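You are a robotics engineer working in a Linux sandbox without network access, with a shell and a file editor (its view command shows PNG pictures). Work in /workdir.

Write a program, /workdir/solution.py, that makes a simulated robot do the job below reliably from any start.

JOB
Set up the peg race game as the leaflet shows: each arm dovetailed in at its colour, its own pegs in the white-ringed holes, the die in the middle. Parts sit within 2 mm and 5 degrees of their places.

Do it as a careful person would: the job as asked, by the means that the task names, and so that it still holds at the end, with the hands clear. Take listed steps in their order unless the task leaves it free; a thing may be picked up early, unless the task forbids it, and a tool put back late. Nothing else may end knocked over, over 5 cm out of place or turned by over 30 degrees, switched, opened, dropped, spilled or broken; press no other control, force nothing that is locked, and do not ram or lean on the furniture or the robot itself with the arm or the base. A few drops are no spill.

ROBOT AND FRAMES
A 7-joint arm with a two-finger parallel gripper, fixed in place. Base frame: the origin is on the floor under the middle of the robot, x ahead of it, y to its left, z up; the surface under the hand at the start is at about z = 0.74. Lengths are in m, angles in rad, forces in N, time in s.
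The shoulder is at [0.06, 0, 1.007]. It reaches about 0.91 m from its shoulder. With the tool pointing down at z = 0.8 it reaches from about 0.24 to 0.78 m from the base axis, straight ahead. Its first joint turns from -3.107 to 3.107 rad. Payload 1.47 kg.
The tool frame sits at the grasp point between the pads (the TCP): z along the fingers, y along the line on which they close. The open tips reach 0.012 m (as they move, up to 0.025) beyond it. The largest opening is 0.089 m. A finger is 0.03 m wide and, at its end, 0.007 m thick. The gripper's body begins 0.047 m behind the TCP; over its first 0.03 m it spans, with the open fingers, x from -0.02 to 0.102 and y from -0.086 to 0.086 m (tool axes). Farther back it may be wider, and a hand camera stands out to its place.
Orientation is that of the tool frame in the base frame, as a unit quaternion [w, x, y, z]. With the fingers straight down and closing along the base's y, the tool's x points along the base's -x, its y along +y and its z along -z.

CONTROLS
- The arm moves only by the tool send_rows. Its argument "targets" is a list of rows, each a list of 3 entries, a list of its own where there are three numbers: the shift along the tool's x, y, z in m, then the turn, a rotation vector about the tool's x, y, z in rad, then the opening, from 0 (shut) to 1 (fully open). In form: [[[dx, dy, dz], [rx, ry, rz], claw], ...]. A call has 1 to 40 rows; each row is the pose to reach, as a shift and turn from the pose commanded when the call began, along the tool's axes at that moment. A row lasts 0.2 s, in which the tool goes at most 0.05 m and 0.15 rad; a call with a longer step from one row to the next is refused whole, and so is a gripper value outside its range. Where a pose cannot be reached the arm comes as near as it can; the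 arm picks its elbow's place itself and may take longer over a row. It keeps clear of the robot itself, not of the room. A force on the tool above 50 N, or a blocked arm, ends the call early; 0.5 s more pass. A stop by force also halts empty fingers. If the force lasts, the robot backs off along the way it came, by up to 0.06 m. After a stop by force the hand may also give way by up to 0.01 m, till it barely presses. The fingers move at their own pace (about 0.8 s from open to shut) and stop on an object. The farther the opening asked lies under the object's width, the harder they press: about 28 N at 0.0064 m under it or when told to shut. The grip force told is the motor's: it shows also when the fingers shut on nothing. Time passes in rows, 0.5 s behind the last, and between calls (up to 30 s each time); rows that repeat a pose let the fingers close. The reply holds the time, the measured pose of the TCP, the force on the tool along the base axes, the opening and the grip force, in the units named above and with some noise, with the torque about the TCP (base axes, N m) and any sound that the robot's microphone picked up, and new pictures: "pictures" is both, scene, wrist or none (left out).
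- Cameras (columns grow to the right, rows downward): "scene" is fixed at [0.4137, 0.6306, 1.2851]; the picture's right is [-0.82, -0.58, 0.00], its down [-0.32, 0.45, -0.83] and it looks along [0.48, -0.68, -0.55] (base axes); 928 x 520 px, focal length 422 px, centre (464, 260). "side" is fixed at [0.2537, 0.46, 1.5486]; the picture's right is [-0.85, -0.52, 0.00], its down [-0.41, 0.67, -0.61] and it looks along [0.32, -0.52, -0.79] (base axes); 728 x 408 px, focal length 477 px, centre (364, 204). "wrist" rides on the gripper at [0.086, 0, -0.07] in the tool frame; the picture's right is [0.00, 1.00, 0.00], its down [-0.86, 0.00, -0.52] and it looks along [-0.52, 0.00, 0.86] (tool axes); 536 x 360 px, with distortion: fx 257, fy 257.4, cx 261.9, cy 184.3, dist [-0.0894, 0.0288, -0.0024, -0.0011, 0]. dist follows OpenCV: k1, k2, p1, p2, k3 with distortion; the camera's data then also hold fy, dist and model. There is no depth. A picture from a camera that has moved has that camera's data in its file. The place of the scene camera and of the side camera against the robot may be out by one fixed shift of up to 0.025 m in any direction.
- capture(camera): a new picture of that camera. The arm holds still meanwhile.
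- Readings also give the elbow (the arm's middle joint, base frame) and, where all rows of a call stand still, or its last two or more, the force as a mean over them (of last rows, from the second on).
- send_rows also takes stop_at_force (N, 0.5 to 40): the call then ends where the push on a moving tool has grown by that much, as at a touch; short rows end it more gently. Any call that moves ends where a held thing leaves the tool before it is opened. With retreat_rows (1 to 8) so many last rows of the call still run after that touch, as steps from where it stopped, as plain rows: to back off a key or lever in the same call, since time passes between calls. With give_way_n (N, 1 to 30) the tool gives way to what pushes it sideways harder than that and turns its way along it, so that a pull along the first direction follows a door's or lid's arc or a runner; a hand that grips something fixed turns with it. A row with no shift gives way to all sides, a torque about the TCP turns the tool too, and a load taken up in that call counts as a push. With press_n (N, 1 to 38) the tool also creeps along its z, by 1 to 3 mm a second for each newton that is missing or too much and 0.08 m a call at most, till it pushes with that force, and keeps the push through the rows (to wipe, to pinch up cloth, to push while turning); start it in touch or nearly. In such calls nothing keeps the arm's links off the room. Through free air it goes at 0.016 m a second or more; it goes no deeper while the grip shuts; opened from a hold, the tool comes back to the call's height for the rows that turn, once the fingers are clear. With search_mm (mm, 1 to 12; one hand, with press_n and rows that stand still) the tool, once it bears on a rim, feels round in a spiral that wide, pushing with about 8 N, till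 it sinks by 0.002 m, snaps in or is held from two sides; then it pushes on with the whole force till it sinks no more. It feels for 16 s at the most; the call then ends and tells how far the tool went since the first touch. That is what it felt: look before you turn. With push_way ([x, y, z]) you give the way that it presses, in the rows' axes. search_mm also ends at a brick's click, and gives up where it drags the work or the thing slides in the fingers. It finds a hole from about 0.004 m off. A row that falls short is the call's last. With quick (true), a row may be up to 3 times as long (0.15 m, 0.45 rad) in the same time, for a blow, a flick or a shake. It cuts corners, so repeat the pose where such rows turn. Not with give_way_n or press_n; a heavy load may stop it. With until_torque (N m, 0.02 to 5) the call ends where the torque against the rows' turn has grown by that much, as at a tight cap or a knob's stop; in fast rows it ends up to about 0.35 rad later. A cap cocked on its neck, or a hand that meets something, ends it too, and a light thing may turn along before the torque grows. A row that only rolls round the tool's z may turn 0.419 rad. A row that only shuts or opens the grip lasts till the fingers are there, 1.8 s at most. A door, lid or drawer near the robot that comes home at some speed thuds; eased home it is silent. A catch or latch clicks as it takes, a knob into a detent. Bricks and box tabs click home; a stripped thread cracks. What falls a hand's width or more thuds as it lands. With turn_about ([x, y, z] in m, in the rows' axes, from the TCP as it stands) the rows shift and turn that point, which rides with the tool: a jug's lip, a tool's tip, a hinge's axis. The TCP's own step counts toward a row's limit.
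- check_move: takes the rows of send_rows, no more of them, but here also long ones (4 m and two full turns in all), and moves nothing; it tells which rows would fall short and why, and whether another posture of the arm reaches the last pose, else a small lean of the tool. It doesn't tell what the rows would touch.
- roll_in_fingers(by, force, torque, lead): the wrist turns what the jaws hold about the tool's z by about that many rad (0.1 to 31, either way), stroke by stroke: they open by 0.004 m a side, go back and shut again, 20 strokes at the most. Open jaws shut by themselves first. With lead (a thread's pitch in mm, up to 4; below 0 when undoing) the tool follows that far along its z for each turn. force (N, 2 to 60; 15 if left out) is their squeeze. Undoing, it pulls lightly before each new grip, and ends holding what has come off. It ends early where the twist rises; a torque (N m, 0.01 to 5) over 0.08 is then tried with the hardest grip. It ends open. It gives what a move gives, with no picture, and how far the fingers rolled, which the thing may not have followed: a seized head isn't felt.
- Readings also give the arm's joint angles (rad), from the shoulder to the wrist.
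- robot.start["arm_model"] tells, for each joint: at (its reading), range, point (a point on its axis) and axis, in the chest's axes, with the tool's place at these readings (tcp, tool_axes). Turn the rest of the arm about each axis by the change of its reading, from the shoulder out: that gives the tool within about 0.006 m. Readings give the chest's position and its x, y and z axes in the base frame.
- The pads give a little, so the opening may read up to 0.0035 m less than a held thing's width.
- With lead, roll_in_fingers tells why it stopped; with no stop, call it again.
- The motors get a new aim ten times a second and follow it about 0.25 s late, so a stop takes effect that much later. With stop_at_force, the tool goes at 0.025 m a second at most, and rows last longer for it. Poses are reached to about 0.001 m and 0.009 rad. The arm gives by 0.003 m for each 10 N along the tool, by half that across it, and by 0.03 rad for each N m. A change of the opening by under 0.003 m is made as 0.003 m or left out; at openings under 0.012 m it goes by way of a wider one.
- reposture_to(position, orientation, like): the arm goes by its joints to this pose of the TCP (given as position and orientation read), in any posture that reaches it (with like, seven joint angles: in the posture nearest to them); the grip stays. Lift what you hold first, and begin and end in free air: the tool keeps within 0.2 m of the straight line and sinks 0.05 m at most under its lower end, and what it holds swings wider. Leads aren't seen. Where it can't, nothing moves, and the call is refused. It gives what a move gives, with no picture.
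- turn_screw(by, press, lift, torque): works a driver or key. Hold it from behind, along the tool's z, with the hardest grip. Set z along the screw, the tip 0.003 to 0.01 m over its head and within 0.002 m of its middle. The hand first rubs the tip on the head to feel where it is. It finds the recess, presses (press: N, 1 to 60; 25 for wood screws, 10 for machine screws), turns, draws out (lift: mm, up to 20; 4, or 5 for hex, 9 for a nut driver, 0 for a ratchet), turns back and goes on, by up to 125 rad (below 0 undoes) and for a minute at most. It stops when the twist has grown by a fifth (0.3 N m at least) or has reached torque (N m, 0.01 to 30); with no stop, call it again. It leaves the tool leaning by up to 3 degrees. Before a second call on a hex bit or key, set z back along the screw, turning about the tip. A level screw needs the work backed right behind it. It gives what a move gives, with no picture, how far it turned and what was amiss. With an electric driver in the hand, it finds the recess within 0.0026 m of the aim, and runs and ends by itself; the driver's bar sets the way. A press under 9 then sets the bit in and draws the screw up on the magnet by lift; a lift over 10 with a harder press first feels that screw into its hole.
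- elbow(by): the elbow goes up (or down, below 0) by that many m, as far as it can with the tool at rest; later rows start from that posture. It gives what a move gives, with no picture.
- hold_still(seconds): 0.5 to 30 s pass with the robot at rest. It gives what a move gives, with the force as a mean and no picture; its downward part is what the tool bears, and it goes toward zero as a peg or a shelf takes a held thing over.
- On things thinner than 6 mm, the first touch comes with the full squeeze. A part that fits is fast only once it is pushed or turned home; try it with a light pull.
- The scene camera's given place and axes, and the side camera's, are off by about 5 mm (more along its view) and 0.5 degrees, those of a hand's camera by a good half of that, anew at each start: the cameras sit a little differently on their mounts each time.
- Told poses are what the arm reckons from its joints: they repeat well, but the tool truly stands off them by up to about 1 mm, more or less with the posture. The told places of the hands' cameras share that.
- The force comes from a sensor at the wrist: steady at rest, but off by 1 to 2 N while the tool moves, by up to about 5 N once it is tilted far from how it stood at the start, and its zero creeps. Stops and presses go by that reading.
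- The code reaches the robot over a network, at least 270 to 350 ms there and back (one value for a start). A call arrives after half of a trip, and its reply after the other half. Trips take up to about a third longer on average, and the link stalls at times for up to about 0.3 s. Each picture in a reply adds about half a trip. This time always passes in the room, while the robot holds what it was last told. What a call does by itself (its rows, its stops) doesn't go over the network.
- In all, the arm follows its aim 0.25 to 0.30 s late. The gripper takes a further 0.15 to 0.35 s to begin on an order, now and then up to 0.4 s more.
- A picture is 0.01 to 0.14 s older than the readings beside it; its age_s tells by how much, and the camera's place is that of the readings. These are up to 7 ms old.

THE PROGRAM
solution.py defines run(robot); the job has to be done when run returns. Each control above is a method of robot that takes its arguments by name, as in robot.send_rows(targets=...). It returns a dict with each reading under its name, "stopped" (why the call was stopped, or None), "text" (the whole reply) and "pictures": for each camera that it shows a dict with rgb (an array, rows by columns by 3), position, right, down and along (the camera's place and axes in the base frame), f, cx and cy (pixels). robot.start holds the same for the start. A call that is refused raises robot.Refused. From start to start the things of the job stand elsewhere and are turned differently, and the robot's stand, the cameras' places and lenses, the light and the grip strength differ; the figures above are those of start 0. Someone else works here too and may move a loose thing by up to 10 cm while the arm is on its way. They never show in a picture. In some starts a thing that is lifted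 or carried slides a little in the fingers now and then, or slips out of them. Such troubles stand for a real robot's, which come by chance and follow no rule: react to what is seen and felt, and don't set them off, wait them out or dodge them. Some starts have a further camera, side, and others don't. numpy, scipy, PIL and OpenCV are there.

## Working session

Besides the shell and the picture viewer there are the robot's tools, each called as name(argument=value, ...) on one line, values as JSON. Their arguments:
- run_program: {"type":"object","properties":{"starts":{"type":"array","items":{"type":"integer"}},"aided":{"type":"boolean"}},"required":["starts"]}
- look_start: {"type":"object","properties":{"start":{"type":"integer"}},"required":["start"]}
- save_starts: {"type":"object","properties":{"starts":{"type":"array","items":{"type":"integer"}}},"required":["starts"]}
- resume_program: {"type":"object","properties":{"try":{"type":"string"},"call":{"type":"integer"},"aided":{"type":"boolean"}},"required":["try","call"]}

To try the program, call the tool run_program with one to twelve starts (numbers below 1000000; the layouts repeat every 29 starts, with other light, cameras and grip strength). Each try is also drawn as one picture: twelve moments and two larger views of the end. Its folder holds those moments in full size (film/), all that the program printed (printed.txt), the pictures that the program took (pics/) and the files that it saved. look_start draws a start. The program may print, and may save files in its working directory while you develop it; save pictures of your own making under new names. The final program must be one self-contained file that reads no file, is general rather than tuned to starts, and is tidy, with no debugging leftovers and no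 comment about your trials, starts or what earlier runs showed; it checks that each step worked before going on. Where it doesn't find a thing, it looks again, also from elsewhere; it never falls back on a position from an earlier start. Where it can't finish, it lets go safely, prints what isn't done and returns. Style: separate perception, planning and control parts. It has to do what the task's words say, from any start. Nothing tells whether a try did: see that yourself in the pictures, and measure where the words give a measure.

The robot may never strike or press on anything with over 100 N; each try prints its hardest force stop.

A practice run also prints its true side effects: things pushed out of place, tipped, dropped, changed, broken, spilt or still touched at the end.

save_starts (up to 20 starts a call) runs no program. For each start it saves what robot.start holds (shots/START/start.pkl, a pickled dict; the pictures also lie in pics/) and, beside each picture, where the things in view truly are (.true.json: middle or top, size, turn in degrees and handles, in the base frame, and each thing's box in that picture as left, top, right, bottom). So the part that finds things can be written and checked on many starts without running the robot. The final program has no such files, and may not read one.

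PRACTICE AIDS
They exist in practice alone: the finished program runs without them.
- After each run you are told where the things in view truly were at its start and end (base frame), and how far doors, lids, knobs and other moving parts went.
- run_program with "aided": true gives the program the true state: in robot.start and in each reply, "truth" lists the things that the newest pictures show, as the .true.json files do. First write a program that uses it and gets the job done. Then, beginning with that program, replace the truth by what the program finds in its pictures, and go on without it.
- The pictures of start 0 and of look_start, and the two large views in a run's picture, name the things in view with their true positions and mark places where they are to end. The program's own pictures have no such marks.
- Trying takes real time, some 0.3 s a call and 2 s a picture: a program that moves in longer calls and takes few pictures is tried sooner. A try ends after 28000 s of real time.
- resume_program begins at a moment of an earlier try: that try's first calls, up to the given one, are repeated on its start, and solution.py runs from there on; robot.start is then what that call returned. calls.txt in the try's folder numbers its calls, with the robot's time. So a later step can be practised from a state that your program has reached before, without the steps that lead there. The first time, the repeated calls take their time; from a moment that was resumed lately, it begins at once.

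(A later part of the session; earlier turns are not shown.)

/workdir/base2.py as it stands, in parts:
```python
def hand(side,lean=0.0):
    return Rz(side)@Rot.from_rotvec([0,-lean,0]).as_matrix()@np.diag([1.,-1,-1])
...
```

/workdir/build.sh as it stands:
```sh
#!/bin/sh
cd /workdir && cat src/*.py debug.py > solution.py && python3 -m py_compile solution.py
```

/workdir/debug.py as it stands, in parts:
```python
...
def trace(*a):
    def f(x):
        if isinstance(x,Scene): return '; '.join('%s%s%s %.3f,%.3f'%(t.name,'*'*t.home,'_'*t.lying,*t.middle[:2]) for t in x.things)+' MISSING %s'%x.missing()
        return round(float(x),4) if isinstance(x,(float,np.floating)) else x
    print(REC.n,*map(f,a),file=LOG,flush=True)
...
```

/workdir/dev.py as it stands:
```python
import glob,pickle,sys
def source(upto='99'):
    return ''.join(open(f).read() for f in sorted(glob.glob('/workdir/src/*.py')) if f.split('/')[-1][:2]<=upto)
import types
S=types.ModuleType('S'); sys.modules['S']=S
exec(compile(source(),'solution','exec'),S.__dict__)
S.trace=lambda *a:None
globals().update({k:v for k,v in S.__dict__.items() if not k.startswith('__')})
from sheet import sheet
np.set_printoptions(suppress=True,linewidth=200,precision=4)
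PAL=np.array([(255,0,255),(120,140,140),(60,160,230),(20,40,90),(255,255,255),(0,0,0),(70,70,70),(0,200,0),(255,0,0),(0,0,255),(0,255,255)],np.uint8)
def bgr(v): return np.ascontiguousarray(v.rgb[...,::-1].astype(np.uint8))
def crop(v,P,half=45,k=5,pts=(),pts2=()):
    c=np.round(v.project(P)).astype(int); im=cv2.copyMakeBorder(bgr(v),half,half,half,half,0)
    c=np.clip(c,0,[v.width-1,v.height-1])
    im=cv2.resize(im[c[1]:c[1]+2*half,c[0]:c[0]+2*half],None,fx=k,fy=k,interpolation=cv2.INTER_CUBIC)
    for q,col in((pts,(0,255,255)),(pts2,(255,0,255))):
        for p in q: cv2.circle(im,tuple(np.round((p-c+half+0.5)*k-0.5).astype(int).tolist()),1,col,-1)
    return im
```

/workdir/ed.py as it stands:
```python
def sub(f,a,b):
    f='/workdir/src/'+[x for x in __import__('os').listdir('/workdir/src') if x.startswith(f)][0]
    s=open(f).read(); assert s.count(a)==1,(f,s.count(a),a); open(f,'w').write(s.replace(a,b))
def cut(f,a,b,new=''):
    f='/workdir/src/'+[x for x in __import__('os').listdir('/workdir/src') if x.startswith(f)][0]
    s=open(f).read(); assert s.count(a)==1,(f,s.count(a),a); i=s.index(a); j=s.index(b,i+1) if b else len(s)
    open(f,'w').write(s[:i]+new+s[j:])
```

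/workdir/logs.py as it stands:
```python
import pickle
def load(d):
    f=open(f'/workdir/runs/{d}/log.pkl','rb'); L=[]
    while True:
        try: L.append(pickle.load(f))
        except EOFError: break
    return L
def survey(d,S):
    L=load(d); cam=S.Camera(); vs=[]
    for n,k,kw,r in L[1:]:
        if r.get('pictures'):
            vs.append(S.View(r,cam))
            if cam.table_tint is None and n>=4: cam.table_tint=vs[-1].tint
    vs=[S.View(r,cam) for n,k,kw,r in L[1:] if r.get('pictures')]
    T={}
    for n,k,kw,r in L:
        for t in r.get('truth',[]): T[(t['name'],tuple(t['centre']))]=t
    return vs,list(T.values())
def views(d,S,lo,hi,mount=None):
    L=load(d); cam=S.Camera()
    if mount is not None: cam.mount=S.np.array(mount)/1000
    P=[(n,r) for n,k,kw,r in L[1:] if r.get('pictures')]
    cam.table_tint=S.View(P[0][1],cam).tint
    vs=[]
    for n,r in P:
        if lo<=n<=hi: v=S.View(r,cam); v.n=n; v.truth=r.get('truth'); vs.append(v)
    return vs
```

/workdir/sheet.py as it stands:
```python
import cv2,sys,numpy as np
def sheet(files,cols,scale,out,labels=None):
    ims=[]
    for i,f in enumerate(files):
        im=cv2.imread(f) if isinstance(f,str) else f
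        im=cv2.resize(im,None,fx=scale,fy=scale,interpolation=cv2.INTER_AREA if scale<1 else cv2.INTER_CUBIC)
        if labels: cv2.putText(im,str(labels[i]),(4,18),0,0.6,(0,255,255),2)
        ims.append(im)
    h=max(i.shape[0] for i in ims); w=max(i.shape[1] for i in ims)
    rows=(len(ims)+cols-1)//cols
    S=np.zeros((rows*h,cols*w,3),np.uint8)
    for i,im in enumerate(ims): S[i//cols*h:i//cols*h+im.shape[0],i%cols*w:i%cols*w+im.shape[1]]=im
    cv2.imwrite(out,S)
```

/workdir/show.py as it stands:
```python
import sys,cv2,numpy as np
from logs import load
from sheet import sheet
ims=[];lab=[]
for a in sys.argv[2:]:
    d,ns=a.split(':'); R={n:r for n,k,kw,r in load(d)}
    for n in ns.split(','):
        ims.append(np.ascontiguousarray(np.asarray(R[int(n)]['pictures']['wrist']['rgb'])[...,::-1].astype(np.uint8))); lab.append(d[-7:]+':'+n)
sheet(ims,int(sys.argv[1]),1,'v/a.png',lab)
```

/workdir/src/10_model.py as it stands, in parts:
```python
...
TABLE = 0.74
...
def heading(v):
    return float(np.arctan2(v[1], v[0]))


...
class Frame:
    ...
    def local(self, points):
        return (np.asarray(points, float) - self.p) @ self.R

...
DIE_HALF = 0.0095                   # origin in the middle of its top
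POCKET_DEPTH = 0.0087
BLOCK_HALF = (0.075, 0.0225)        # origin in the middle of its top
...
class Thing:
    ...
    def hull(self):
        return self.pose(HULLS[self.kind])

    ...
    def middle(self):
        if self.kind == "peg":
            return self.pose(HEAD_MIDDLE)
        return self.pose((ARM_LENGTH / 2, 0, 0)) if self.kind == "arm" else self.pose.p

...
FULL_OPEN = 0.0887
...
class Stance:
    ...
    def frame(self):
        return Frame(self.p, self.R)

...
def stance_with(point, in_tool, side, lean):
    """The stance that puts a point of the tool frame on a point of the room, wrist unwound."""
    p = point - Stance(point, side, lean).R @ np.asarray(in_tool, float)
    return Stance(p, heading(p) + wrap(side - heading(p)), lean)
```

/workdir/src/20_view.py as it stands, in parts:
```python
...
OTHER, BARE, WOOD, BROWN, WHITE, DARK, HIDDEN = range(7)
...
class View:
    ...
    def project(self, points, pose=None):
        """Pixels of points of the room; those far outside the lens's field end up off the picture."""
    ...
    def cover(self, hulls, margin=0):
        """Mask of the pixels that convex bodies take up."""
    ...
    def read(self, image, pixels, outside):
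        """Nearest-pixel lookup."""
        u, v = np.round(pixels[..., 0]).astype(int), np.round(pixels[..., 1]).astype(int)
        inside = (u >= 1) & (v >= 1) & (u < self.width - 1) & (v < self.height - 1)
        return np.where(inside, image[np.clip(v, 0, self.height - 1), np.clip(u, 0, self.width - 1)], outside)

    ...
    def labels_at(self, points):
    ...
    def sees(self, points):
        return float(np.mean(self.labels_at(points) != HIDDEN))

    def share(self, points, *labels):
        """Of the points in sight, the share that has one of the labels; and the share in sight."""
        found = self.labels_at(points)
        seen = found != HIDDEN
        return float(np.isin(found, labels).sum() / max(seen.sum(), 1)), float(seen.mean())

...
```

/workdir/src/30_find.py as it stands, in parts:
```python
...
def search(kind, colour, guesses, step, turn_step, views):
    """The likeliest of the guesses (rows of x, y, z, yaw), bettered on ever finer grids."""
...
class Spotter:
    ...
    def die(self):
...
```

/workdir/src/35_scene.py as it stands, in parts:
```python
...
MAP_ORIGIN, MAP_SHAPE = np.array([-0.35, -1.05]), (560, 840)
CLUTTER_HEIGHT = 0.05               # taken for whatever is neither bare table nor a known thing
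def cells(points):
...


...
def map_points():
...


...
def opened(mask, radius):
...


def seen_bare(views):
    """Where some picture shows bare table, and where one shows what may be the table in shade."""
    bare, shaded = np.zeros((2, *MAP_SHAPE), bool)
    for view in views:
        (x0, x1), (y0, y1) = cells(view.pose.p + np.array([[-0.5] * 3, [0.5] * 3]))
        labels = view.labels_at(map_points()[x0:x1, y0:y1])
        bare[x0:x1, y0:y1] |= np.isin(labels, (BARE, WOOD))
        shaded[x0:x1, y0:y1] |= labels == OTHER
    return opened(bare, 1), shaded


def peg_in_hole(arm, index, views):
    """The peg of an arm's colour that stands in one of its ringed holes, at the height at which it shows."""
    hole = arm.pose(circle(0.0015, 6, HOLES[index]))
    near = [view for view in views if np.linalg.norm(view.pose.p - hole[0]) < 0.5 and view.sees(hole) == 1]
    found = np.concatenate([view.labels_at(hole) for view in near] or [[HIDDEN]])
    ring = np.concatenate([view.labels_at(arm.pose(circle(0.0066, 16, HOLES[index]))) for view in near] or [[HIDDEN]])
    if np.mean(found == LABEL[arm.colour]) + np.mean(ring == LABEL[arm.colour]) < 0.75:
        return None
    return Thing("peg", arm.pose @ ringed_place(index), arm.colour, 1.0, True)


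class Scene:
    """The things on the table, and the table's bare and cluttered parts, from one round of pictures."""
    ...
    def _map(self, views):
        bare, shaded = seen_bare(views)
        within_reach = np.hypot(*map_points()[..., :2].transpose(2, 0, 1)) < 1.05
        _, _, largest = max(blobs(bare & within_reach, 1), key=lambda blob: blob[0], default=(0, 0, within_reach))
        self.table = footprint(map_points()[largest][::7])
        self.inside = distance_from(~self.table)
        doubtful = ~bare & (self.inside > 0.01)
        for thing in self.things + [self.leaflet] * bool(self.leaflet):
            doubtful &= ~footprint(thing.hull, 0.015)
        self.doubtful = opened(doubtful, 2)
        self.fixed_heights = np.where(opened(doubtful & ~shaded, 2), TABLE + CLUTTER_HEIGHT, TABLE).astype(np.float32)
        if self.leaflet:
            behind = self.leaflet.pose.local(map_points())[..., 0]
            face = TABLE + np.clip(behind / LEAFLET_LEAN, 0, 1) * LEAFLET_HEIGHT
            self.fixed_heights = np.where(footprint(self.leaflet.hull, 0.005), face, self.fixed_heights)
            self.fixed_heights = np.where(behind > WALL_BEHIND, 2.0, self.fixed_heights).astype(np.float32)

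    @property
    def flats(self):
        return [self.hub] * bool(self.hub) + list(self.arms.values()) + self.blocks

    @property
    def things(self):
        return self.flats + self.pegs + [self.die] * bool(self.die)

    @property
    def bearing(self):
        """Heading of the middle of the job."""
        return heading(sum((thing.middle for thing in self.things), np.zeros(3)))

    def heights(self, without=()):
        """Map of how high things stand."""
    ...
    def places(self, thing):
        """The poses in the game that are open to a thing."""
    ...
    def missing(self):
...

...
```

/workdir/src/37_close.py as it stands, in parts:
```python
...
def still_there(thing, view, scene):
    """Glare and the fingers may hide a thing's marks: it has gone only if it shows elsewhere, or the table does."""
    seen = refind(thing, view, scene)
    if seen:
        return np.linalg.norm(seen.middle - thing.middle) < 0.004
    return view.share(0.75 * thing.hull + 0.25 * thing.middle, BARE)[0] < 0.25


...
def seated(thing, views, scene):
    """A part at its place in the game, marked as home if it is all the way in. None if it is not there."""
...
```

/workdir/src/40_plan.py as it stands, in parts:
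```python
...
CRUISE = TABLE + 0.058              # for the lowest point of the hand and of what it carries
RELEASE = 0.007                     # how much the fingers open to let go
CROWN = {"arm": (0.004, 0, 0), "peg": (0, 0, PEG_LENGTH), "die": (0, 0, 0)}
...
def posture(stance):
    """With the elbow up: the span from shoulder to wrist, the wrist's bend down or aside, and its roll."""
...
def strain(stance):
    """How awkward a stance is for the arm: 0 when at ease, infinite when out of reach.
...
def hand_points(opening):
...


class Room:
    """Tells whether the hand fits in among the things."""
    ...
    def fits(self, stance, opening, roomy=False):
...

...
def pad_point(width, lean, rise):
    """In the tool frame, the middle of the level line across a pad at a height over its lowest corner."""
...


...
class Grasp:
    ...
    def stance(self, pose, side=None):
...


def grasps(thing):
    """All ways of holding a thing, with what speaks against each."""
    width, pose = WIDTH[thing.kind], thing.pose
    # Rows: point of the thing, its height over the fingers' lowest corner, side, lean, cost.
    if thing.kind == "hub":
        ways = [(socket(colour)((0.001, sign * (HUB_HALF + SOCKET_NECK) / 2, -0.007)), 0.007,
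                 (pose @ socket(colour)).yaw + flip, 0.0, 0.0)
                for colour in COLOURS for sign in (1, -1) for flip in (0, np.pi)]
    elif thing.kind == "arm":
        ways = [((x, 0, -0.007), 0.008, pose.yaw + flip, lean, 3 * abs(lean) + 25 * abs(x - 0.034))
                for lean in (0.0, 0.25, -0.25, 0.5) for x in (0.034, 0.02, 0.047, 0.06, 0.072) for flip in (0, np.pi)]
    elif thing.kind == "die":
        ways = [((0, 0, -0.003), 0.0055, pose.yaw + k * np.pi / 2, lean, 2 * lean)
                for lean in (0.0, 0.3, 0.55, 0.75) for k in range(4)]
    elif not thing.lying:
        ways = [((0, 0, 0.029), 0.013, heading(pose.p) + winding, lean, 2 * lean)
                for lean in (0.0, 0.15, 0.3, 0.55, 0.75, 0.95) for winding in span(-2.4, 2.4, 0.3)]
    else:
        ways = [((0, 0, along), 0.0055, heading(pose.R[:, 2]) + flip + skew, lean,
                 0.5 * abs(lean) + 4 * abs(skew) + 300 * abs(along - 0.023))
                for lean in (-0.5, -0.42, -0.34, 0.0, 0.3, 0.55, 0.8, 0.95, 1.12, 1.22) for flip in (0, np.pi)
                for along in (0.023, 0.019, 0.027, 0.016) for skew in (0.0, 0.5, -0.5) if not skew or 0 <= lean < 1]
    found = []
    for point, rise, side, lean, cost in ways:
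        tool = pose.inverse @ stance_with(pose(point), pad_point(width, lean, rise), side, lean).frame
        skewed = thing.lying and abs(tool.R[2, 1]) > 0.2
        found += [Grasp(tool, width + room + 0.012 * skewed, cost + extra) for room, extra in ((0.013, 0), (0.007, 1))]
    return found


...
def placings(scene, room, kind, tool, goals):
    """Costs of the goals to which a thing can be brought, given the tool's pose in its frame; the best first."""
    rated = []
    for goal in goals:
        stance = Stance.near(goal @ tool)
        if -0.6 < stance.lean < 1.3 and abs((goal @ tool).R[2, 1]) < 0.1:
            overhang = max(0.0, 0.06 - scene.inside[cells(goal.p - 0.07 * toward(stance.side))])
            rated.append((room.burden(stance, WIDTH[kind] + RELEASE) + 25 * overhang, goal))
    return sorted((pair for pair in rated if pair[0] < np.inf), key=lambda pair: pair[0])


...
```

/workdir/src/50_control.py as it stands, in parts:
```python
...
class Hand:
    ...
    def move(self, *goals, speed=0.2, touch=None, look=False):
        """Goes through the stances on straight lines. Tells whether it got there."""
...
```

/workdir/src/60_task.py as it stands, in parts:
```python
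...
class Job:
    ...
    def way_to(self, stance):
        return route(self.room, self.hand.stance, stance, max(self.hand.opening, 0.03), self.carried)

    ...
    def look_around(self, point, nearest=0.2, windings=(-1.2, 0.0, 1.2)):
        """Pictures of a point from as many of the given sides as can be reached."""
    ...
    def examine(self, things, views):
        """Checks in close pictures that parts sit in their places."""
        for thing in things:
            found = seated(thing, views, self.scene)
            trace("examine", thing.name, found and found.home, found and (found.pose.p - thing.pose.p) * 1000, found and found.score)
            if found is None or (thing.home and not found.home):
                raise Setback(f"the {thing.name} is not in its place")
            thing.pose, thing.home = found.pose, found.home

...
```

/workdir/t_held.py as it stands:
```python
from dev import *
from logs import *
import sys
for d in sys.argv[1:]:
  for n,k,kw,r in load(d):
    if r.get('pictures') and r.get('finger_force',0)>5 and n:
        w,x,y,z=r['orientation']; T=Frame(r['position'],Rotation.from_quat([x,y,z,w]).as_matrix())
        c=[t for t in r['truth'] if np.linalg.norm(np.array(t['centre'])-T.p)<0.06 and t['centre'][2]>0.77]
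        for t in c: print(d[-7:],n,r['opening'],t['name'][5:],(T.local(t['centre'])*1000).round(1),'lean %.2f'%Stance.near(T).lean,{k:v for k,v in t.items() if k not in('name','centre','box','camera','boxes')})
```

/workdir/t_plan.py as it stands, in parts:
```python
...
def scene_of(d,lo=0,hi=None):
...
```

View /workdir/v/a.png

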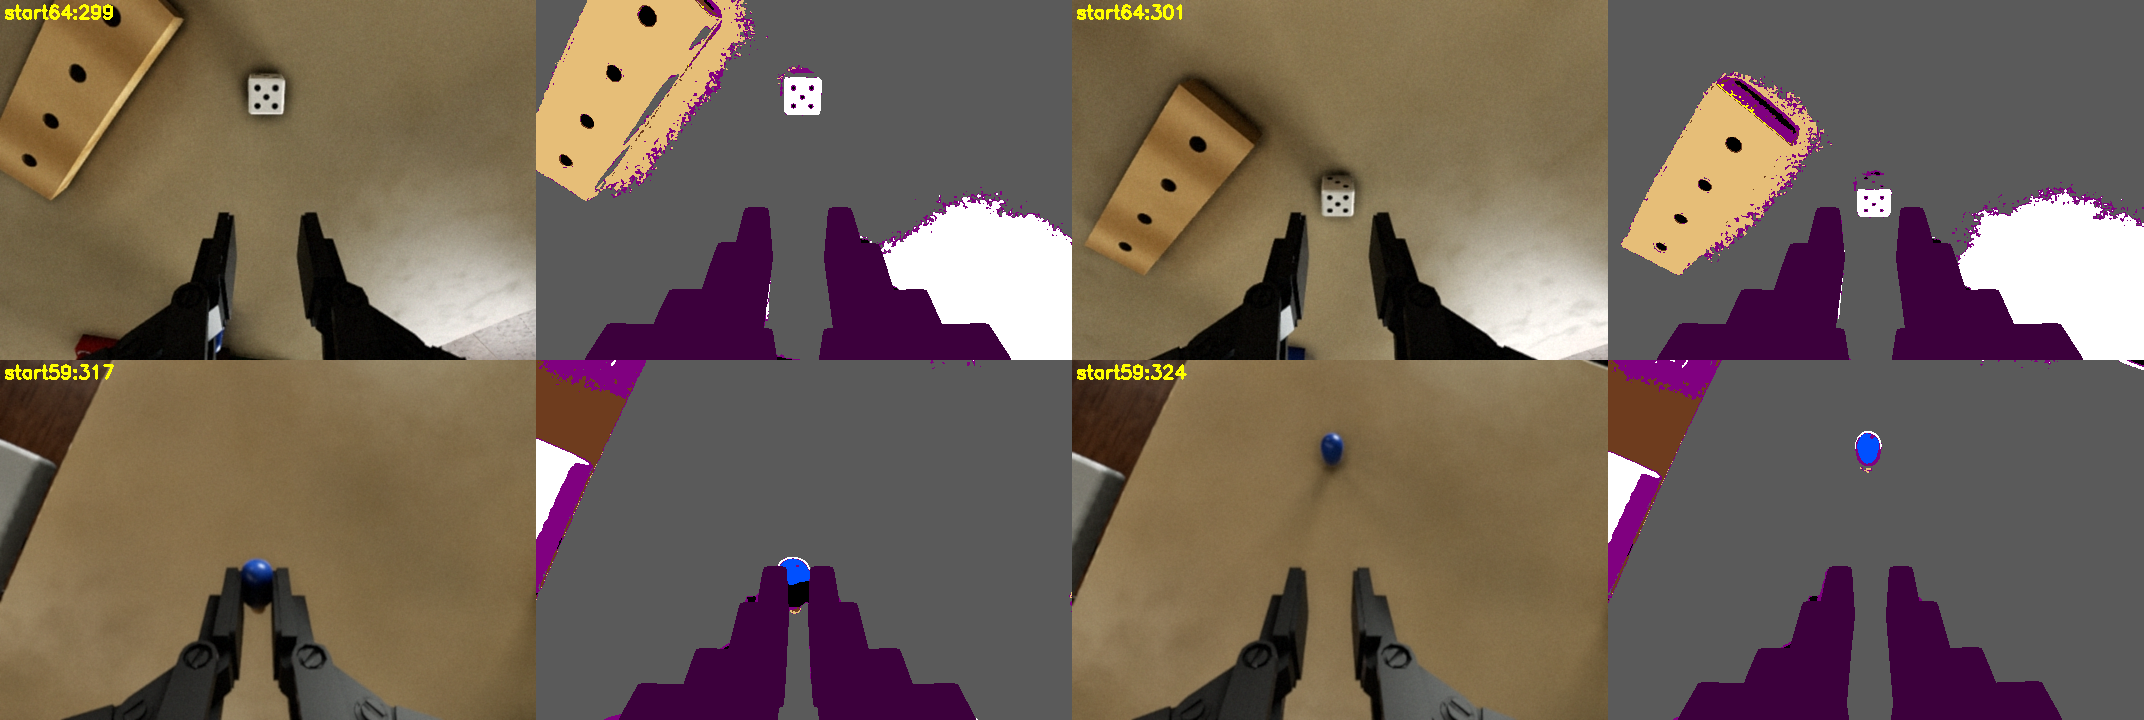

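```bash
cd /workdir && for d in runs/01[45]*; do awk -v d=$d '/ move /{m=$0} / down /{if(m~/peg/)print d,m,"|",$0}' $d/log.txt; done | sed 's/runs.//' | cut -c1-170; python t_held.py 015_start59 2>&1 | tail -8; cat > t_far.py <<'E'
from t_plan import *
sc,vs=scene_of('015_start59')
print(sc.leaflet.pose.p,sc.leaflet.pose.yaw)
peg=max(sc.pegs,key=lambda p:p.middle[0]); print(peg.middle, sc.leaflet.pose.local(peg.middle))
room=Room(sc,without=[peg])
for g in grasps(peg)[::2]:
    s=g.stance(peg.pose)
    if strain(s)<np.inf: print('%.2f w %.1f'%(s.lean,s.winding),np.round(posture(s),3),room.fits(s,g.opening),room.fits(s,g.opening-0.006))
h=sc.heights(); im=np.clip((h-0.74)*2500,0,255).astype(np.uint8); im=cv2.cvtColor(im,cv2.COLOR_GRAY2BGR); im[sc.doubtful]|=np.array([0,0,200],np.uint8)
cv2.imwrite('v/a.png',cv2.resize(im[::-1,::-1][:330,100:640],None,fx=2.5,fy=2.5,interpolation=0))
E
python t_far.py
```

```text
014_start0 350 move blue peg take 0.4 -0.0 put -1.3 -0.0 0.0276 1 40 | 363 down blue peg [-0.34 -0.28 -0.  ] [-0.3, 0.0, -0.4] True
014_start0 370 move blue peg take -1.4 1.12 put -0.0 -0.5 0.0276 0 24 | 383 down blue peg [0.61 0.04 0.15] [-0.2, -0.2, 0.1] True
014_start0 430 move blue peg take 1.8 0.3 put -1.3 0.3 0.0336 0 2 | 444 down blue peg [-0.04 -0.38 -0.42] [-0.3, -0.3, -0.2] True
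014_start0 450 move blue peg take -1.7 1.22 put 0.1 -0.4 0.0276 3 32 | 462 down blue peg [ 0.29  0.4  -0.12] [0.1, -0.2, -0.2] True
014_start34 220 move blue peg take -0.3 0.15 put 0.8 0.15 0.0276 0 40 | 232 down blue peg [ 0.11 -0.02 -0.3 ] [0.0, -0.4, 0.0] True
014_start34 339 move yellow peg take -0.4 0.55 put 0.9 0.55 0.0276 0 20 | 353 down yellow peg [-0.15 -0.24 -0.4 ] [-0.2, -0.6, 0.4] True
014_start34 358 move yellow peg take -2.2 1.12 put -0.2 -0.5 0.0276 0 32 | 371 down yellow peg [ 0.83 -0.29 -0.3 ] [0.2, -0.1, 0.4] True
014_start34 393 move yellow peg take -1.9 1.22 put -0.0 -0.4 0.0276 3 32 | 406 down yellow peg [-0.15 -0.13 -0.3 ] [0.0, 0.1, 1.3] True
014_start34 428 move yellow peg take 1.3 -0.42 put 1.7 1.2 0.0276 6 32 | 440 down yellow peg [-0.1  -0.14  0.15] [0.0, -0.3, 1.1] True
014_start37 448 move green peg take 1.1 0.3 put -0.9 0.3 0.0276 4 40 | 460 down green peg [-0.    0.02  0.1 ] [0.2, 0.3, 0.6] True
014_start37 470 move green peg take -0.8 -0.34 put -1.9 1.28 0.0276 5 32 | 484 down green peg [ 0.47 -0.29  5.98] [1.0, 1.7, -0.5] True
014_start41 296 move red peg take 0.4 0.3 put -0.9 0.3 0.0276 0 40 | 308 down red peg [ 0.36 -0.26 -0.2 ] [-0.1, -0.7, 0.4] True
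014_start41 315 move red peg take -0.8 -0.34 put 1.9 1.28 0.0276 2 32 | 329 down red peg [0.34 0.28 5.99] [-0.7, -0.5, 2.0] True
015_start59 306 move blue peg take -2.9 -0.34 put -2.0 1.28 0.0276 0 8 | 320 down blue peg [0.04 0.11 6.04] [1.1, 0.4, 0.8] True
015_start63 271 move yellow peg take -0.4 0.55 put 0.9 0.55 0.0276 0 24 | 284 down yellow peg [ 0.36 -0.34  0.  ] [1.2, 0.7, -0.1] True
015_start63 289 move yellow peg take -2.2 1.12 put -0.2 -0.5 0.0276 0 32 | 302 down yellow peg [-0.14  0.34  0.67] [0.5, -2.0, 1.1] True
start59 202 0.0144 peg [ 0.6 -0.1 22.1] lean 0.00 {'size': [0.015, 0.015, 0.038], 'yaw': -1.0, 'tilt': 0, 'foot_top_z': [0.794, 0.832]}
start59 222 0.0148 peg [ 1.   0.2 20.7] lean 0.00 {'size': [0.015, 0.015, 0.038], 'yaw': 108.0, 'tilt': 0, 'foot_top_z': [0.795, 0.833]}
start59 245 0.0144 peg [-1.4 -0.1 24. ] lean 0.15 {'size': [0.015, 0.015, 0.038], 'yaw': 29.0, 'tilt': 1, 'foot_top_z': [0.792, 0.83]}
start59 268 0.0144 peg [-2.4 -0.2 25.9] lean 0.30 {'size': [0.015, 0.015, 0.038], 'yaw': -36.0, 'tilt': 0, 'foot_top_z': [0.79, 0.828]}
start59 294 0.0144 peg [-2.7  0.4 25.3] lean 0.30 {'size': [0.015, 0.015, 0.038], 'yaw': -56.0, 'tilt': 0, 'foot_top_z': [0.791, 0.829]}
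start59 317 0.0144 peg [ 2.9 -0.3 23.1] lean 0.60 {'size': [0.015, 0.015, 0.038], 'yaw': 179.0, 'tilt': 39, 'foot_top_z': [0.789, 0.83]}
start59 336 0.0144 peg [ 0.8 -0.3 21.6] lean 0.00 {'size': [0.015, 0.015, 0.038], 'yaw': -126.0, 'tilt': 1, 'foot_top_z': [0.793, 0.832]}
start59 356 0.0189 die [ 0.5  0.  27.6] lean -0.00 {'size': [0.019, 0.019, 0.019], 'yaw': -130.0, 'tilt': 0, 'foot_top_z': [0.797, 0.817]}
[ 0.7641 -0.0204  0.74  ] 0.010760086839729092
[0.858  0.2282 0.766 ] [0.0965 0.2475 0.026 ]
0.55 w -0.3 [ 0.638  0.627 -0.569] False False
0.55 w 0.0 [ 0.631  0.488 -0.036] False False
0.55 w 0.3 [0.637 0.604 0.512] False False
0.75 w -0.6 [ 0.635  0.589 -1.298] False False
0.75 w -0.3 [ 0.615  0.302 -1.084] False False
0.75 w 0.0 [ 0.607  0.119 -0.15 ] False False
0.75 w 0.3 [0.614 0.272 1.042] False False
0.75 w 0.6 [0.632 0.55  1.282] False False
0.95 w -0.6 [ 0.624  0.363 -1.77 ] False False
0.95 w 0.6 [0.62  0.318 1.79 ] False False
```

View /workdir/v/a.png

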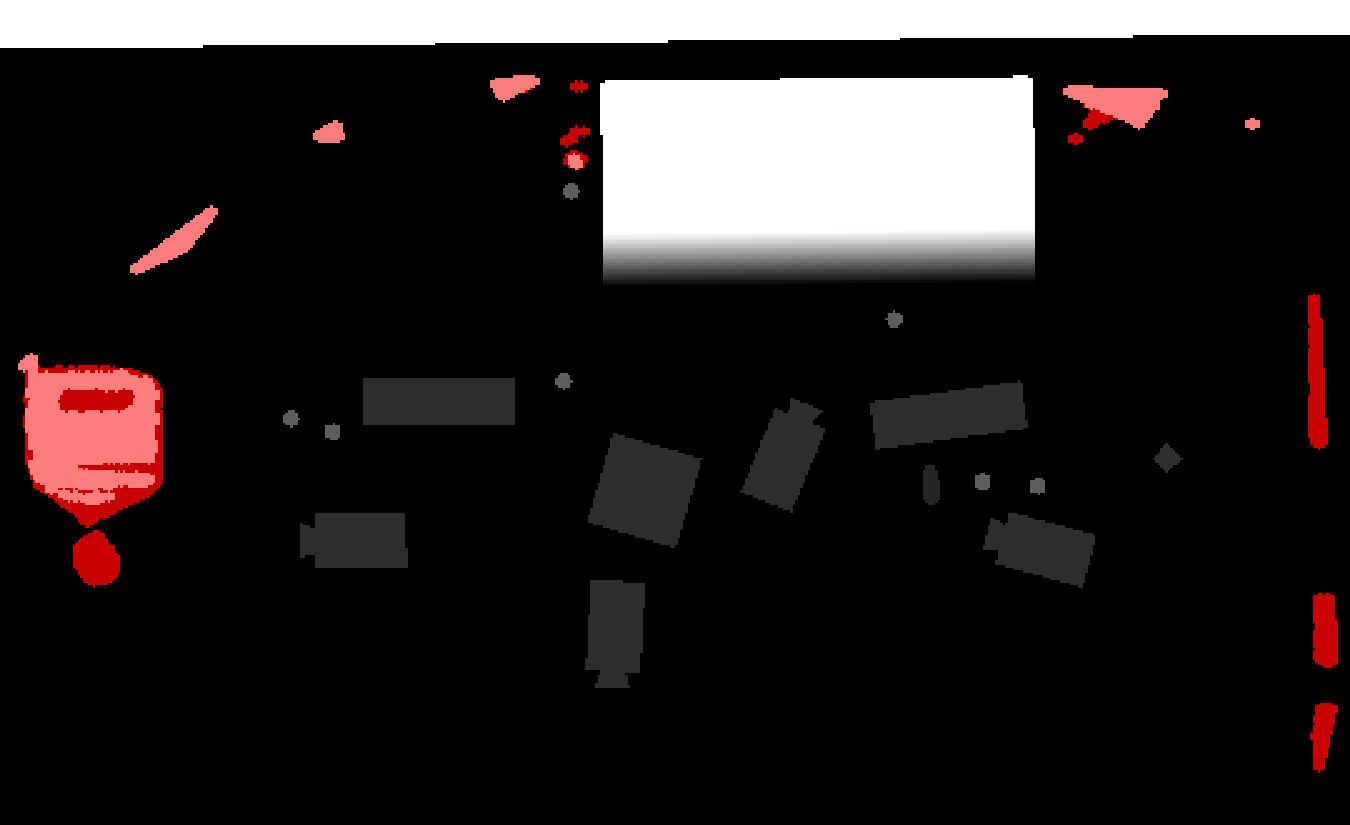

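```bash
cd /workdir && cat > e3.py <<'E'
from ed import *
sub('10','POCKET_DEPTH = 0.0087','POCKET_DEPTH = 0.008')
cut('35','def seen_bare(','def peg_in_hole','''def seen_table(views, things):
    """Where some picture shows bare table, the table in shade, or something that is none of the known things."""
    bare, shaded, covered = np.zeros((3, *MAP_SHAPE), bool)
    for view in views:
        (x0, x1), (y0, y1) = cells(view.pose.p + np.array([[-0.5] * 3, [0.5] * 3]))
        window = np.s_[x0:x1, y0:y1]
        labels = view.labels_at(map_points()[window])
        known = view.read(view.cover([thing.hull for thing in things], 5), view.project(map_points()[window]), True)
        bare[window] |= np.isin(labels, (BARE, WOOD))
        shaded[window] |= labels == OTHER
        covered[window] |= (labels != HIDDEN) & ~known
    return opened(bare, 1), shaded, covered


''')
sub('35','bare, shaded = seen_bare(views)','bare, shaded, covered = seen_table(views, self.things)')
sub('35','''        self.fixed_heights = np.where(opened(doubtful & ~shaded, 2), TABLE + CLUTTER_HEIGHT, TABLE).astype(np.float32)''',
'''        clutter = opened(doubtful & covered & ~shaded, 2)
        self.fixed_heights = np.where(clutter, TABLE + CLUTTER_HEIGHT, TABLE).astype(np.float32)''')
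sub('40','-0.6 < stance.lean < 1.3 and','-0.6 < stance.lean < MOST_LEAN and')
sub('40','RELEASE = 0.007 ','MOST_LEAN = 1.23                    # beyond this the wrist comes down on the table\nRELEASE = 0.007 ')
sub('40','(-0.5, -0.42, -0.34, 0.0,','(-0.5, -0.42, -0.2, 0.0,')
sub('37','''    return view.share(0.75 * thing.hull + 0.25 * thing.middle, BARE)[0] < 0.25''','''    top = thing.hull[thing.hull[:, 2] > thing.middle[2] - 0.001]
    return view.share(0.75 * top + 0.25 * thing.middle, BARE)[0] < 0.35''')
sub('60','max(self.hand.opening, 0.03), self.carried)','self.hand.width, self.carried)')
sub('50','''    @property
    def tangled(self):''','''    @property
    def width(self):
        """The widest that the fingers will be during the next move."""
        return max(self.opening, self.claw * FULL_OPEN)

    @property
    def tangled(self):''')
cut('60','''        """Checks in close pictures that parts sit in their places."""''','''            trace("examine"''','''        """Checks that parts sit in their places, with a closer look at those that the pictures leave in doubt."""
        for thing in things:
            found = seated(thing, views, self.scene)
            if not (found and found.home):
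                trace("doubt", thing.name)
                found = seated(thing, self.look_around(thing.middle, 0.16, (-0.7, 0.7)), self.scene)
''')
E
python e3.py && ./build.sh && python t_far.py | head -20; cat > t_scene.py <<'E'
from t_plan import *
import re
for d in sys.argv[1:]:
    log=open(f'runs/{d}/log.txt').read()
    m=re.search(r'(\d+) mount \[(.*)\]',log); hi=int(m.group(1))
    vs=views(d,S,0,hi,list(map(float,m.group(2).split()))); vs[0].camera.calibrated=True
    sc=Scene(vs); T={}
    for v in vs:
        for t in v.truth or []: T[t['name'],tuple(t['centre'])]=t
    def err(t):
        c=t.pose((0,0,0.019)) if t.kind=='peg' else t.middle
        return min([np.linalg.norm(c[:2]-np.array(k[1][:2])) for k in T if t.kind in k[0] and 'block' not in k[0]]+[9])*1000
    print(d,'die %.2f %.1f'%(sc.die.score,err(sc.die)),'| pegs',' '.join('%.2f/%.0f'%(p.score,err(p)) for p in sorted(sc.pegs,key=lambda p:p.score)[:4]),'| flats',' '.join('%.2f'%t.score for t in sc.flats),'leaf %.2f'%sc.leaflet.score,sc.missing(),flush=True)
E
ls -d runs/015_start* | sed 's/runs.//' | xargs -n6 -P2 python t_scene.py
```

```text
[ 0.7641 -0.0204  0.74  ] 0.010760086839729092
[0.858  0.2282 0.766 ] [0.0965 0.2475 0.026 ]
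0.55 w -0.3 [ 0.638  0.627 -0.569] False False
0.55 w 0.0 [ 0.631  0.488 -0.036] False False
0.55 w 0.3 [0.637 0.604 0.512] False False
0.75 w -0.6 [ 0.635  0.589 -1.298] False False
0.75 w -0.3 [ 0.615  0.302 -1.084] False False
0.75 w 0.0 [ 0.607  0.119 -0.15 ] False False
0.75 w 0.3 [0.614 0.272 1.042] False False
0.75 w 0.6 [0.632 0.55  1.282] False False
0.95 w -0.6 [ 0.624  0.363 -1.77 ] False False
0.95 w 0.6 [0.62  0.318 1.79 ] False False
015_start59 die 0.87 0.6 | pegs 0.70/0 0.72/2 0.74/2 0.77/1 | flats 1.00 0.97 0.97 0.92 0.97 0.91 0.89 leaf 0.93 []
015_start65 die 0.83 0.6 | pegs 0.74/0 0.75/0 0.77/1 0.77/1 | flats 1.00 0.98 0.97 0.98 0.96 0.88 0.88 leaf 0.95 []
015_start60 die 0.77 0.9 | pegs 0.72/0 0.73/1 0.73/0 0.73/1 | flats 1.00 0.98 0.95 0.95 0.96 0.91 0.88 leaf 0.94 []
015_start67 die 0.73 0.9 | pegs 0.74/0 0.75/1 0.78/0 0.78/1 | flats 1.00 0.98 0.95 0.97 0.93 0.91 0.90 leaf 0.92 []
015_start61 die 0.78 0.4 | pegs 0.71/0 0.72/1 0.72/0 0.75/0 | flats 1.00 0.99 0.97 0.96 0.96 0.90 0.87 leaf 0.85 []
015_start68 die 0.77 1.2 | pegs 0.69/2 0.77/1 0.77/2 0.78/2 | flats 1.00 0.98 0.97 0.97 0.93 0.91 0.87 leaf 0.93 []
015_start62 die 0.70 0.9 | pegs 0.68/1 0.68/1 0.74/0 0.80/1 | flats 1.00 0.98 0.98 0.92 0.95 0.93 0.93 leaf 0.94 []
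015_start69 die 0.80 0.3 | pegs 0.73/1 0.75/0 0.75/1 0.75/0 | flats 1.00 0.99 0.98 0.97 0.93 0.94 0.94 leaf 0.95 []
015_start63 die 0.78 0.3 | pegs 0.67/1 0.67/0 0.69/1 0.69/2 | flats 1.00 0.98 0.97 0.96 1.00 0.93 0.90 leaf 0.93 []
015_start71 die 0.71 1.2 | pegs 0.69/1 0.70/2 0.73/2 0.74/2 | flats 1.00 0.98 0.95 0.95 0.92 0.92 0.90 leaf 0.94 []
015_start64 die 0.86 0.3 | pegs 0.69/0 0.72/1 0.77/1 0.78/1 | flats 1.00 1.00 0.98 0.95 0.98 0.93 0.92 leaf 0.95 []
015_start72 die 0.85 1.9 | pegs 0.69/1 0.70/2 0.70/1 0.71/0 | flats 1.00 0.98 0.97 0.96 0.96 0.92 0.85 leaf 0.95 []
```

```bash
cd /workdir && grep -E "move (green|red) peg" runs/015_start60/log.txt; cat > t_far.py <<'E'
from t_plan import *
for d in sys.argv[1:]:
    sc,vs=scene_of(d)
    peg=min([p for p in sc.pegs if sc.leaflet.pose.local(p.middle)[0]>0],key=lambda p:abs(sc.leaflet.pose.local(p.middle)[1])); print(d,peg.middle, sc.leaflet.pose.local(peg.middle))
    room=Room(sc,without=[peg])
    for lean in np.arange(0.4,1.25,0.1):
        row=''
        for w in np.arange(-1.3,0.61,0.1):
            s=stance_with(peg.pose((0,0,0.029)),pad_point(0.0146,round(lean,2),0.013),heading(peg.middle)+w,lean)
            r,b,ro=posture(s)
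            f,bd=(s.frame(p) for p in hand_points(0.022))
            ff=(f[:,2]>room.snug[cells(f)]+0.001).all(); fb=(bd[:,2]>room.roomy[cells(bd)]+0.005).all()
            row+=' %.3f%s'%(r,('ok' if b>0.1 else 'bd') if ff and fb else 'F-'[int(ff)]+'B-'[int(fb)])
        print('%.1f'%lean,row.replace('0.','.'))
E
python t_far.py 015_start59 015_start60; python show.py 3 015_start59:$(python - <<'E'
from logs import *
print(','.join(str(n) for n,k,kw,r in load('015_start59')[:28] if r.get('pictures') and n>0 and abs(r['position'][1]-0.15)<0.3 and (r['position'][0]**2+r['position'][1]**2)>0.33))
E
)
```

```text
190 move red peg take 0.0 0.15 put 0.1 0.15 0.0276 0 40
265 move green peg take 0.0 0.3 put -1.4 0.3 0.0276 0 40
293 move red peg take -0.9 0.95 put 2.3 0.95 0.0216 2 4
314 move green peg take -0.3 0.55 put -1.8 0.55 0.0276 0 12
015_start59 [0.858  0.2282 0.766 ] [0.0965 0.2475 0.026 ]
0.4  .735-B .725-B .715-B .706FB .698FB .690FB .683FB .676FB .671FB .666FB .663FB .660FB .658FB .658FB .658FB .659FB .662FB .665FB .669FB .674FB
0.5  .732-B .720-B .709-B .698FB .687FB .678FB .669FB .662FB .655FB .650FB .645FB .642FB .640FB .639FB .640FB .641FB .644FB .648FB .653FB .659FB
0.6  .731-B .717-B .703-B .691-B .679FB .668FB .658FB .649FB .642FB .636FB .632FB .628FB .625FB .624FB .625FB .627FB .630FB .634FB .640FB .646FB
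0.7  .730-B .714-B .699-B .685-B .671-B .659FB .648FB .639FB .632FB .625FB .620FB .616FB .613FB .612FB .612FB .615FB .618FB .623FB .629FB .636FB
0.8  .731-B .713-B .696-B .680-B .665-B .651FB .640FB .631FB .623FB .616FB .609FB .604FB .602FB .605FB .603FB .603FB .607FB .613FB .620FB .628FB
0.9  .732-B .713-B .694-B .677-B .661-B .646-B .635FB .626FB .617FB .610FB .603FB .599FB .598FB .597FB .597FB .598FB .601FB .607FB .615FB .623FB
1.0  .734ok .714-B .694-B .676-B .659-B .643-B .632FB .622FB .614FB .607FB .601FB .596FB .595FB .595FB .595FB .596FB .599FB .604FB .611FB .619FB
1.1  .737ok .716ok .695ok .676ok .658ok .641-B .630FB .621FB .613FB .608FB .606FB .606FB .607FB .602FB .608FB .606FB .605FB .607FB .611FB .618FB
1.2  .741F- .719F- .698F- .678F- .659ok .642-B .631FB .622FB .615FB .611FB .611FB .615FB .622FB .627FB .624FB .617FB .612FB .611FB .613FB .619FB
015_start60 [0.8592 0.1262 0.766 ] [0.0695 0.2548 0.026 ]
0.4  .713-B .703-B .694-B .685-B .676-B .669-B .661-B .655FB .650FB .645FB .642FB .639FB .637FB .637FB .637FB .639FB .641FB .644FB .649FB .654FB
0.5  .711-B .699-B .687-B .676-B .666-B .656-B .648-B .641-B .634FB .629FB .625FB .621FB .619FB .618FB .619FB .621FB .624FB .628FB .633FB .639FB
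0.6  .709-B .695-B .682-B .669-B .657-B .646-B .638-B .629-B .622FB .616FB .611FB .607FB .605FB .604FB .604FB .607FB .610FB .615FB .621FB .628FB
0.7  .709-B .693-B .678-B .663-B .650-B .639-B .629-B .620-B .613-B .606FB .600FB .595FB .592FB .591FB .592FB .595FB .599FB .605FB .611FB .618FB
0.8  .709ok .691ok .674-B .658-B .644-B .632-B .622-B .612-B .604-B .596-B .589FB .583FB .582FB .581FB .582FB .583FB .588FB .595FB .602FB .610FB
0.9  .710ok .691ok .673ok .656ok .641ok .629ok .618ok .608-B .600-B .592-B .584FB .579FB .577FB .576FB .577FB .578FB .583FB .590FB .598FB .606FB
1.0  .713ok .692ok .672ok .654ok .639ok .626ok .614ok .605ok .597ok .592bd .587F- .583FB .578FB .575FB .577FB .582FB .586FB .590FB .596FB .603FB
1.1  .716F- .694F- .674F- .654F- .638ok .625ok .613ok .604ok .597bd .594bd .594F- .598F- .607FB .619FB .610FB .599FB .594FB .593FB .596FB .602FB
1.2  .720FB .698F- .676F- .656F- .639F- .626ok .614ok .605bd .599bd .596bd .596F- .599FB .604FB .606FB .605FB .600FB .596FB .595FB .598FB .603FB
```

View /workdir/runs/015_start59/film.png

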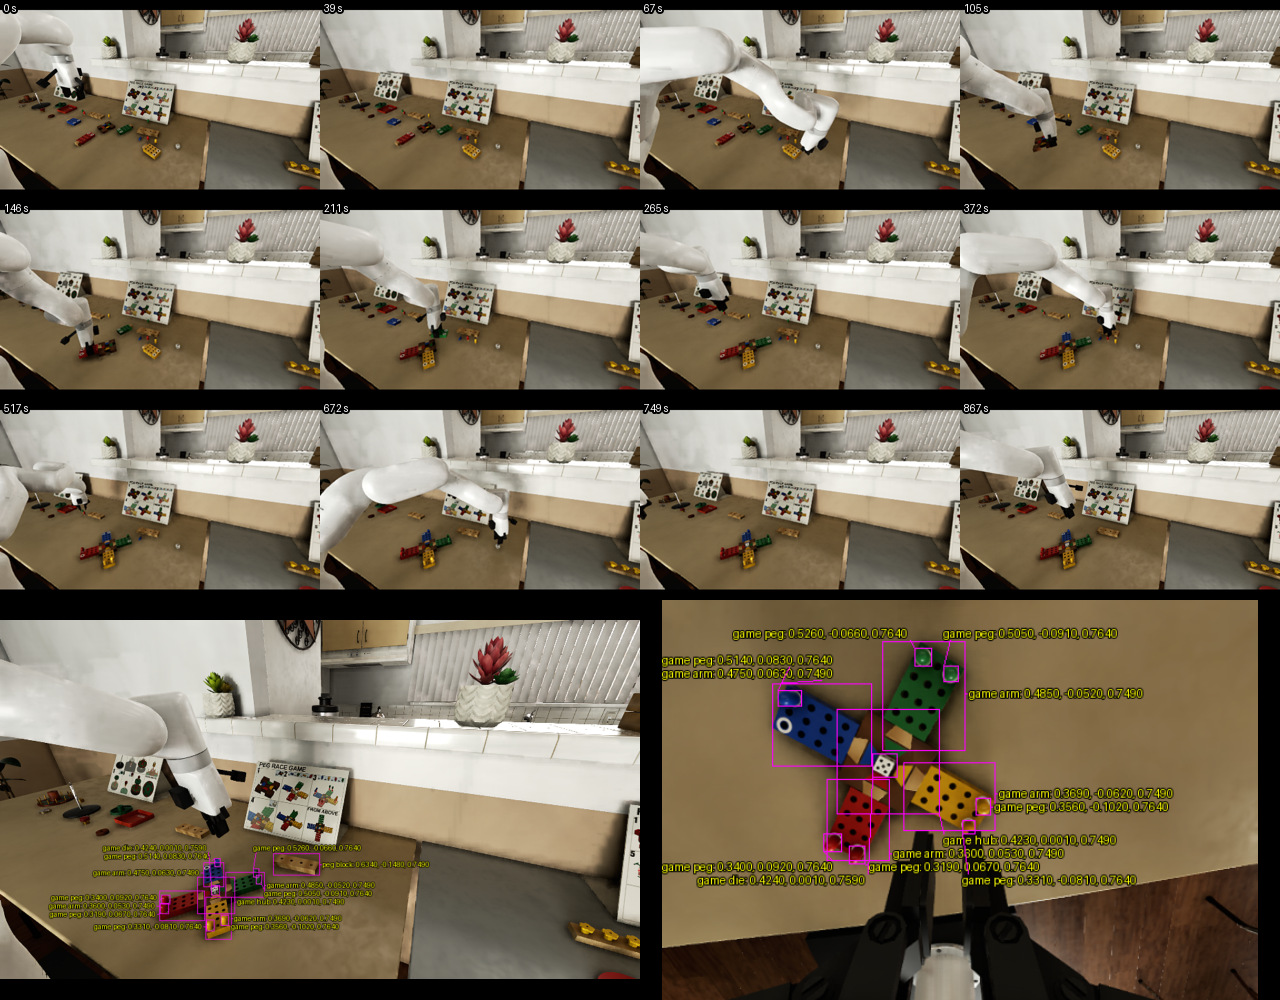

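```bash
cd /workdir && cat > t_leaf.py <<'E'
from t_plan import *
ims=[];lab=[]
for d in ('015_start59','015_start60'):
    sc,vs=scene_of(d)
    T=[t for v in vs for t in v.truth or [] if 'leaflet' in t['name']]; print(T[:2],sc.leaflet.pose.p,sc.leaflet.pose.yaw)
    peg=min([p for p in sc.pegs if sc.leaflet.pose.local(p.middle)[0]>0],key=lambda p:abs(sc.leaflet.pose.local(p.middle)[1]))
    near=sorted([v for v in vs if v.sees(peg.hull)>0.5],key=lambda v:np.linalg.norm(v.pose.p-peg.middle))[:3]
    for v in near:
        h=sc.leaflet.hull; e=np.vstack([np.linspace(h[a],h[b],25) for a,b in((0,1),(1,5),(5,3),(0,4))])
        ims.append(crop(v,peg.middle,110,3,v.project(e))); lab.append(str(v.n))
sheet(ims,3,1,'v/a.png',lab)
E
python t_leaf.py; grep -h leaflet shots/*/pics/*.true.json | head -0; python - <<'E'
import json,glob
seen=set()
for f in sorted(glob.glob('/workdir/shots/*/pics/*.true.json')):
    j=json.load(open(f)); L=j if isinstance(j,list) else j.get('things',j)
    for t in L:
        if 'leaflet' in t['name'] and f.split('/')[3] not in seen:
            seen.add(f.split('/')[3]); print(f.split('/')[3],t['centre'],t['size'],t['yaw'],t.get('tilt'),t.get('foot_top_z'))
E
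```

```text
[{'name': 'game leaflet', 'centre': [0.861, -0.023, 0.873], 'size': [0.42, 0.193, 0.265], 'yaw': -88.0, 'tilt': 0, 'foot_top_z': [0.74, 1.005]}, {'name': 'game leaflet', 'centre': [0.861, -0.023, 0.873], 'size': [0.42, 0.193, 0.265], 'yaw': -88.0, 'tilt': 0, 'foot_top_z': [0.74, 1.005]}] [ 0.7641 -0.0204  0.74  ] 0.010760086839729092
[{'name': 'game leaflet', 'centre': [0.889, -0.128, 0.873], 'size': [0.42, 0.193, 0.265], 'yaw': -89.0, 'tilt': 0, 'foot_top_z': [0.74, 1.005]}, {'name': 'game leaflet', 'centre': [0.889, -0.128, 0.873], 'size': [0.42, 0.193, 0.265], 'yaw': -89.0, 'tilt': 0, 'foot_top_z': [0.74, 1.005]}] [ 0.7919 -0.1292  0.74  ] 0.00877779578858956
18 [0.833, 0.041, 0.873] [0.42, 0.193, 0.265] -89.0 0 [0.74, 1.005]
33 [0.843, -0.136, 0.873] [0.42, 0.193, 0.265] -86.0 0 [0.74, 1.005]
37 [0.832, -0.027, 0.873] [0.42, 0.193, 0.265] -94.0 0 [0.74, 1.005]
```

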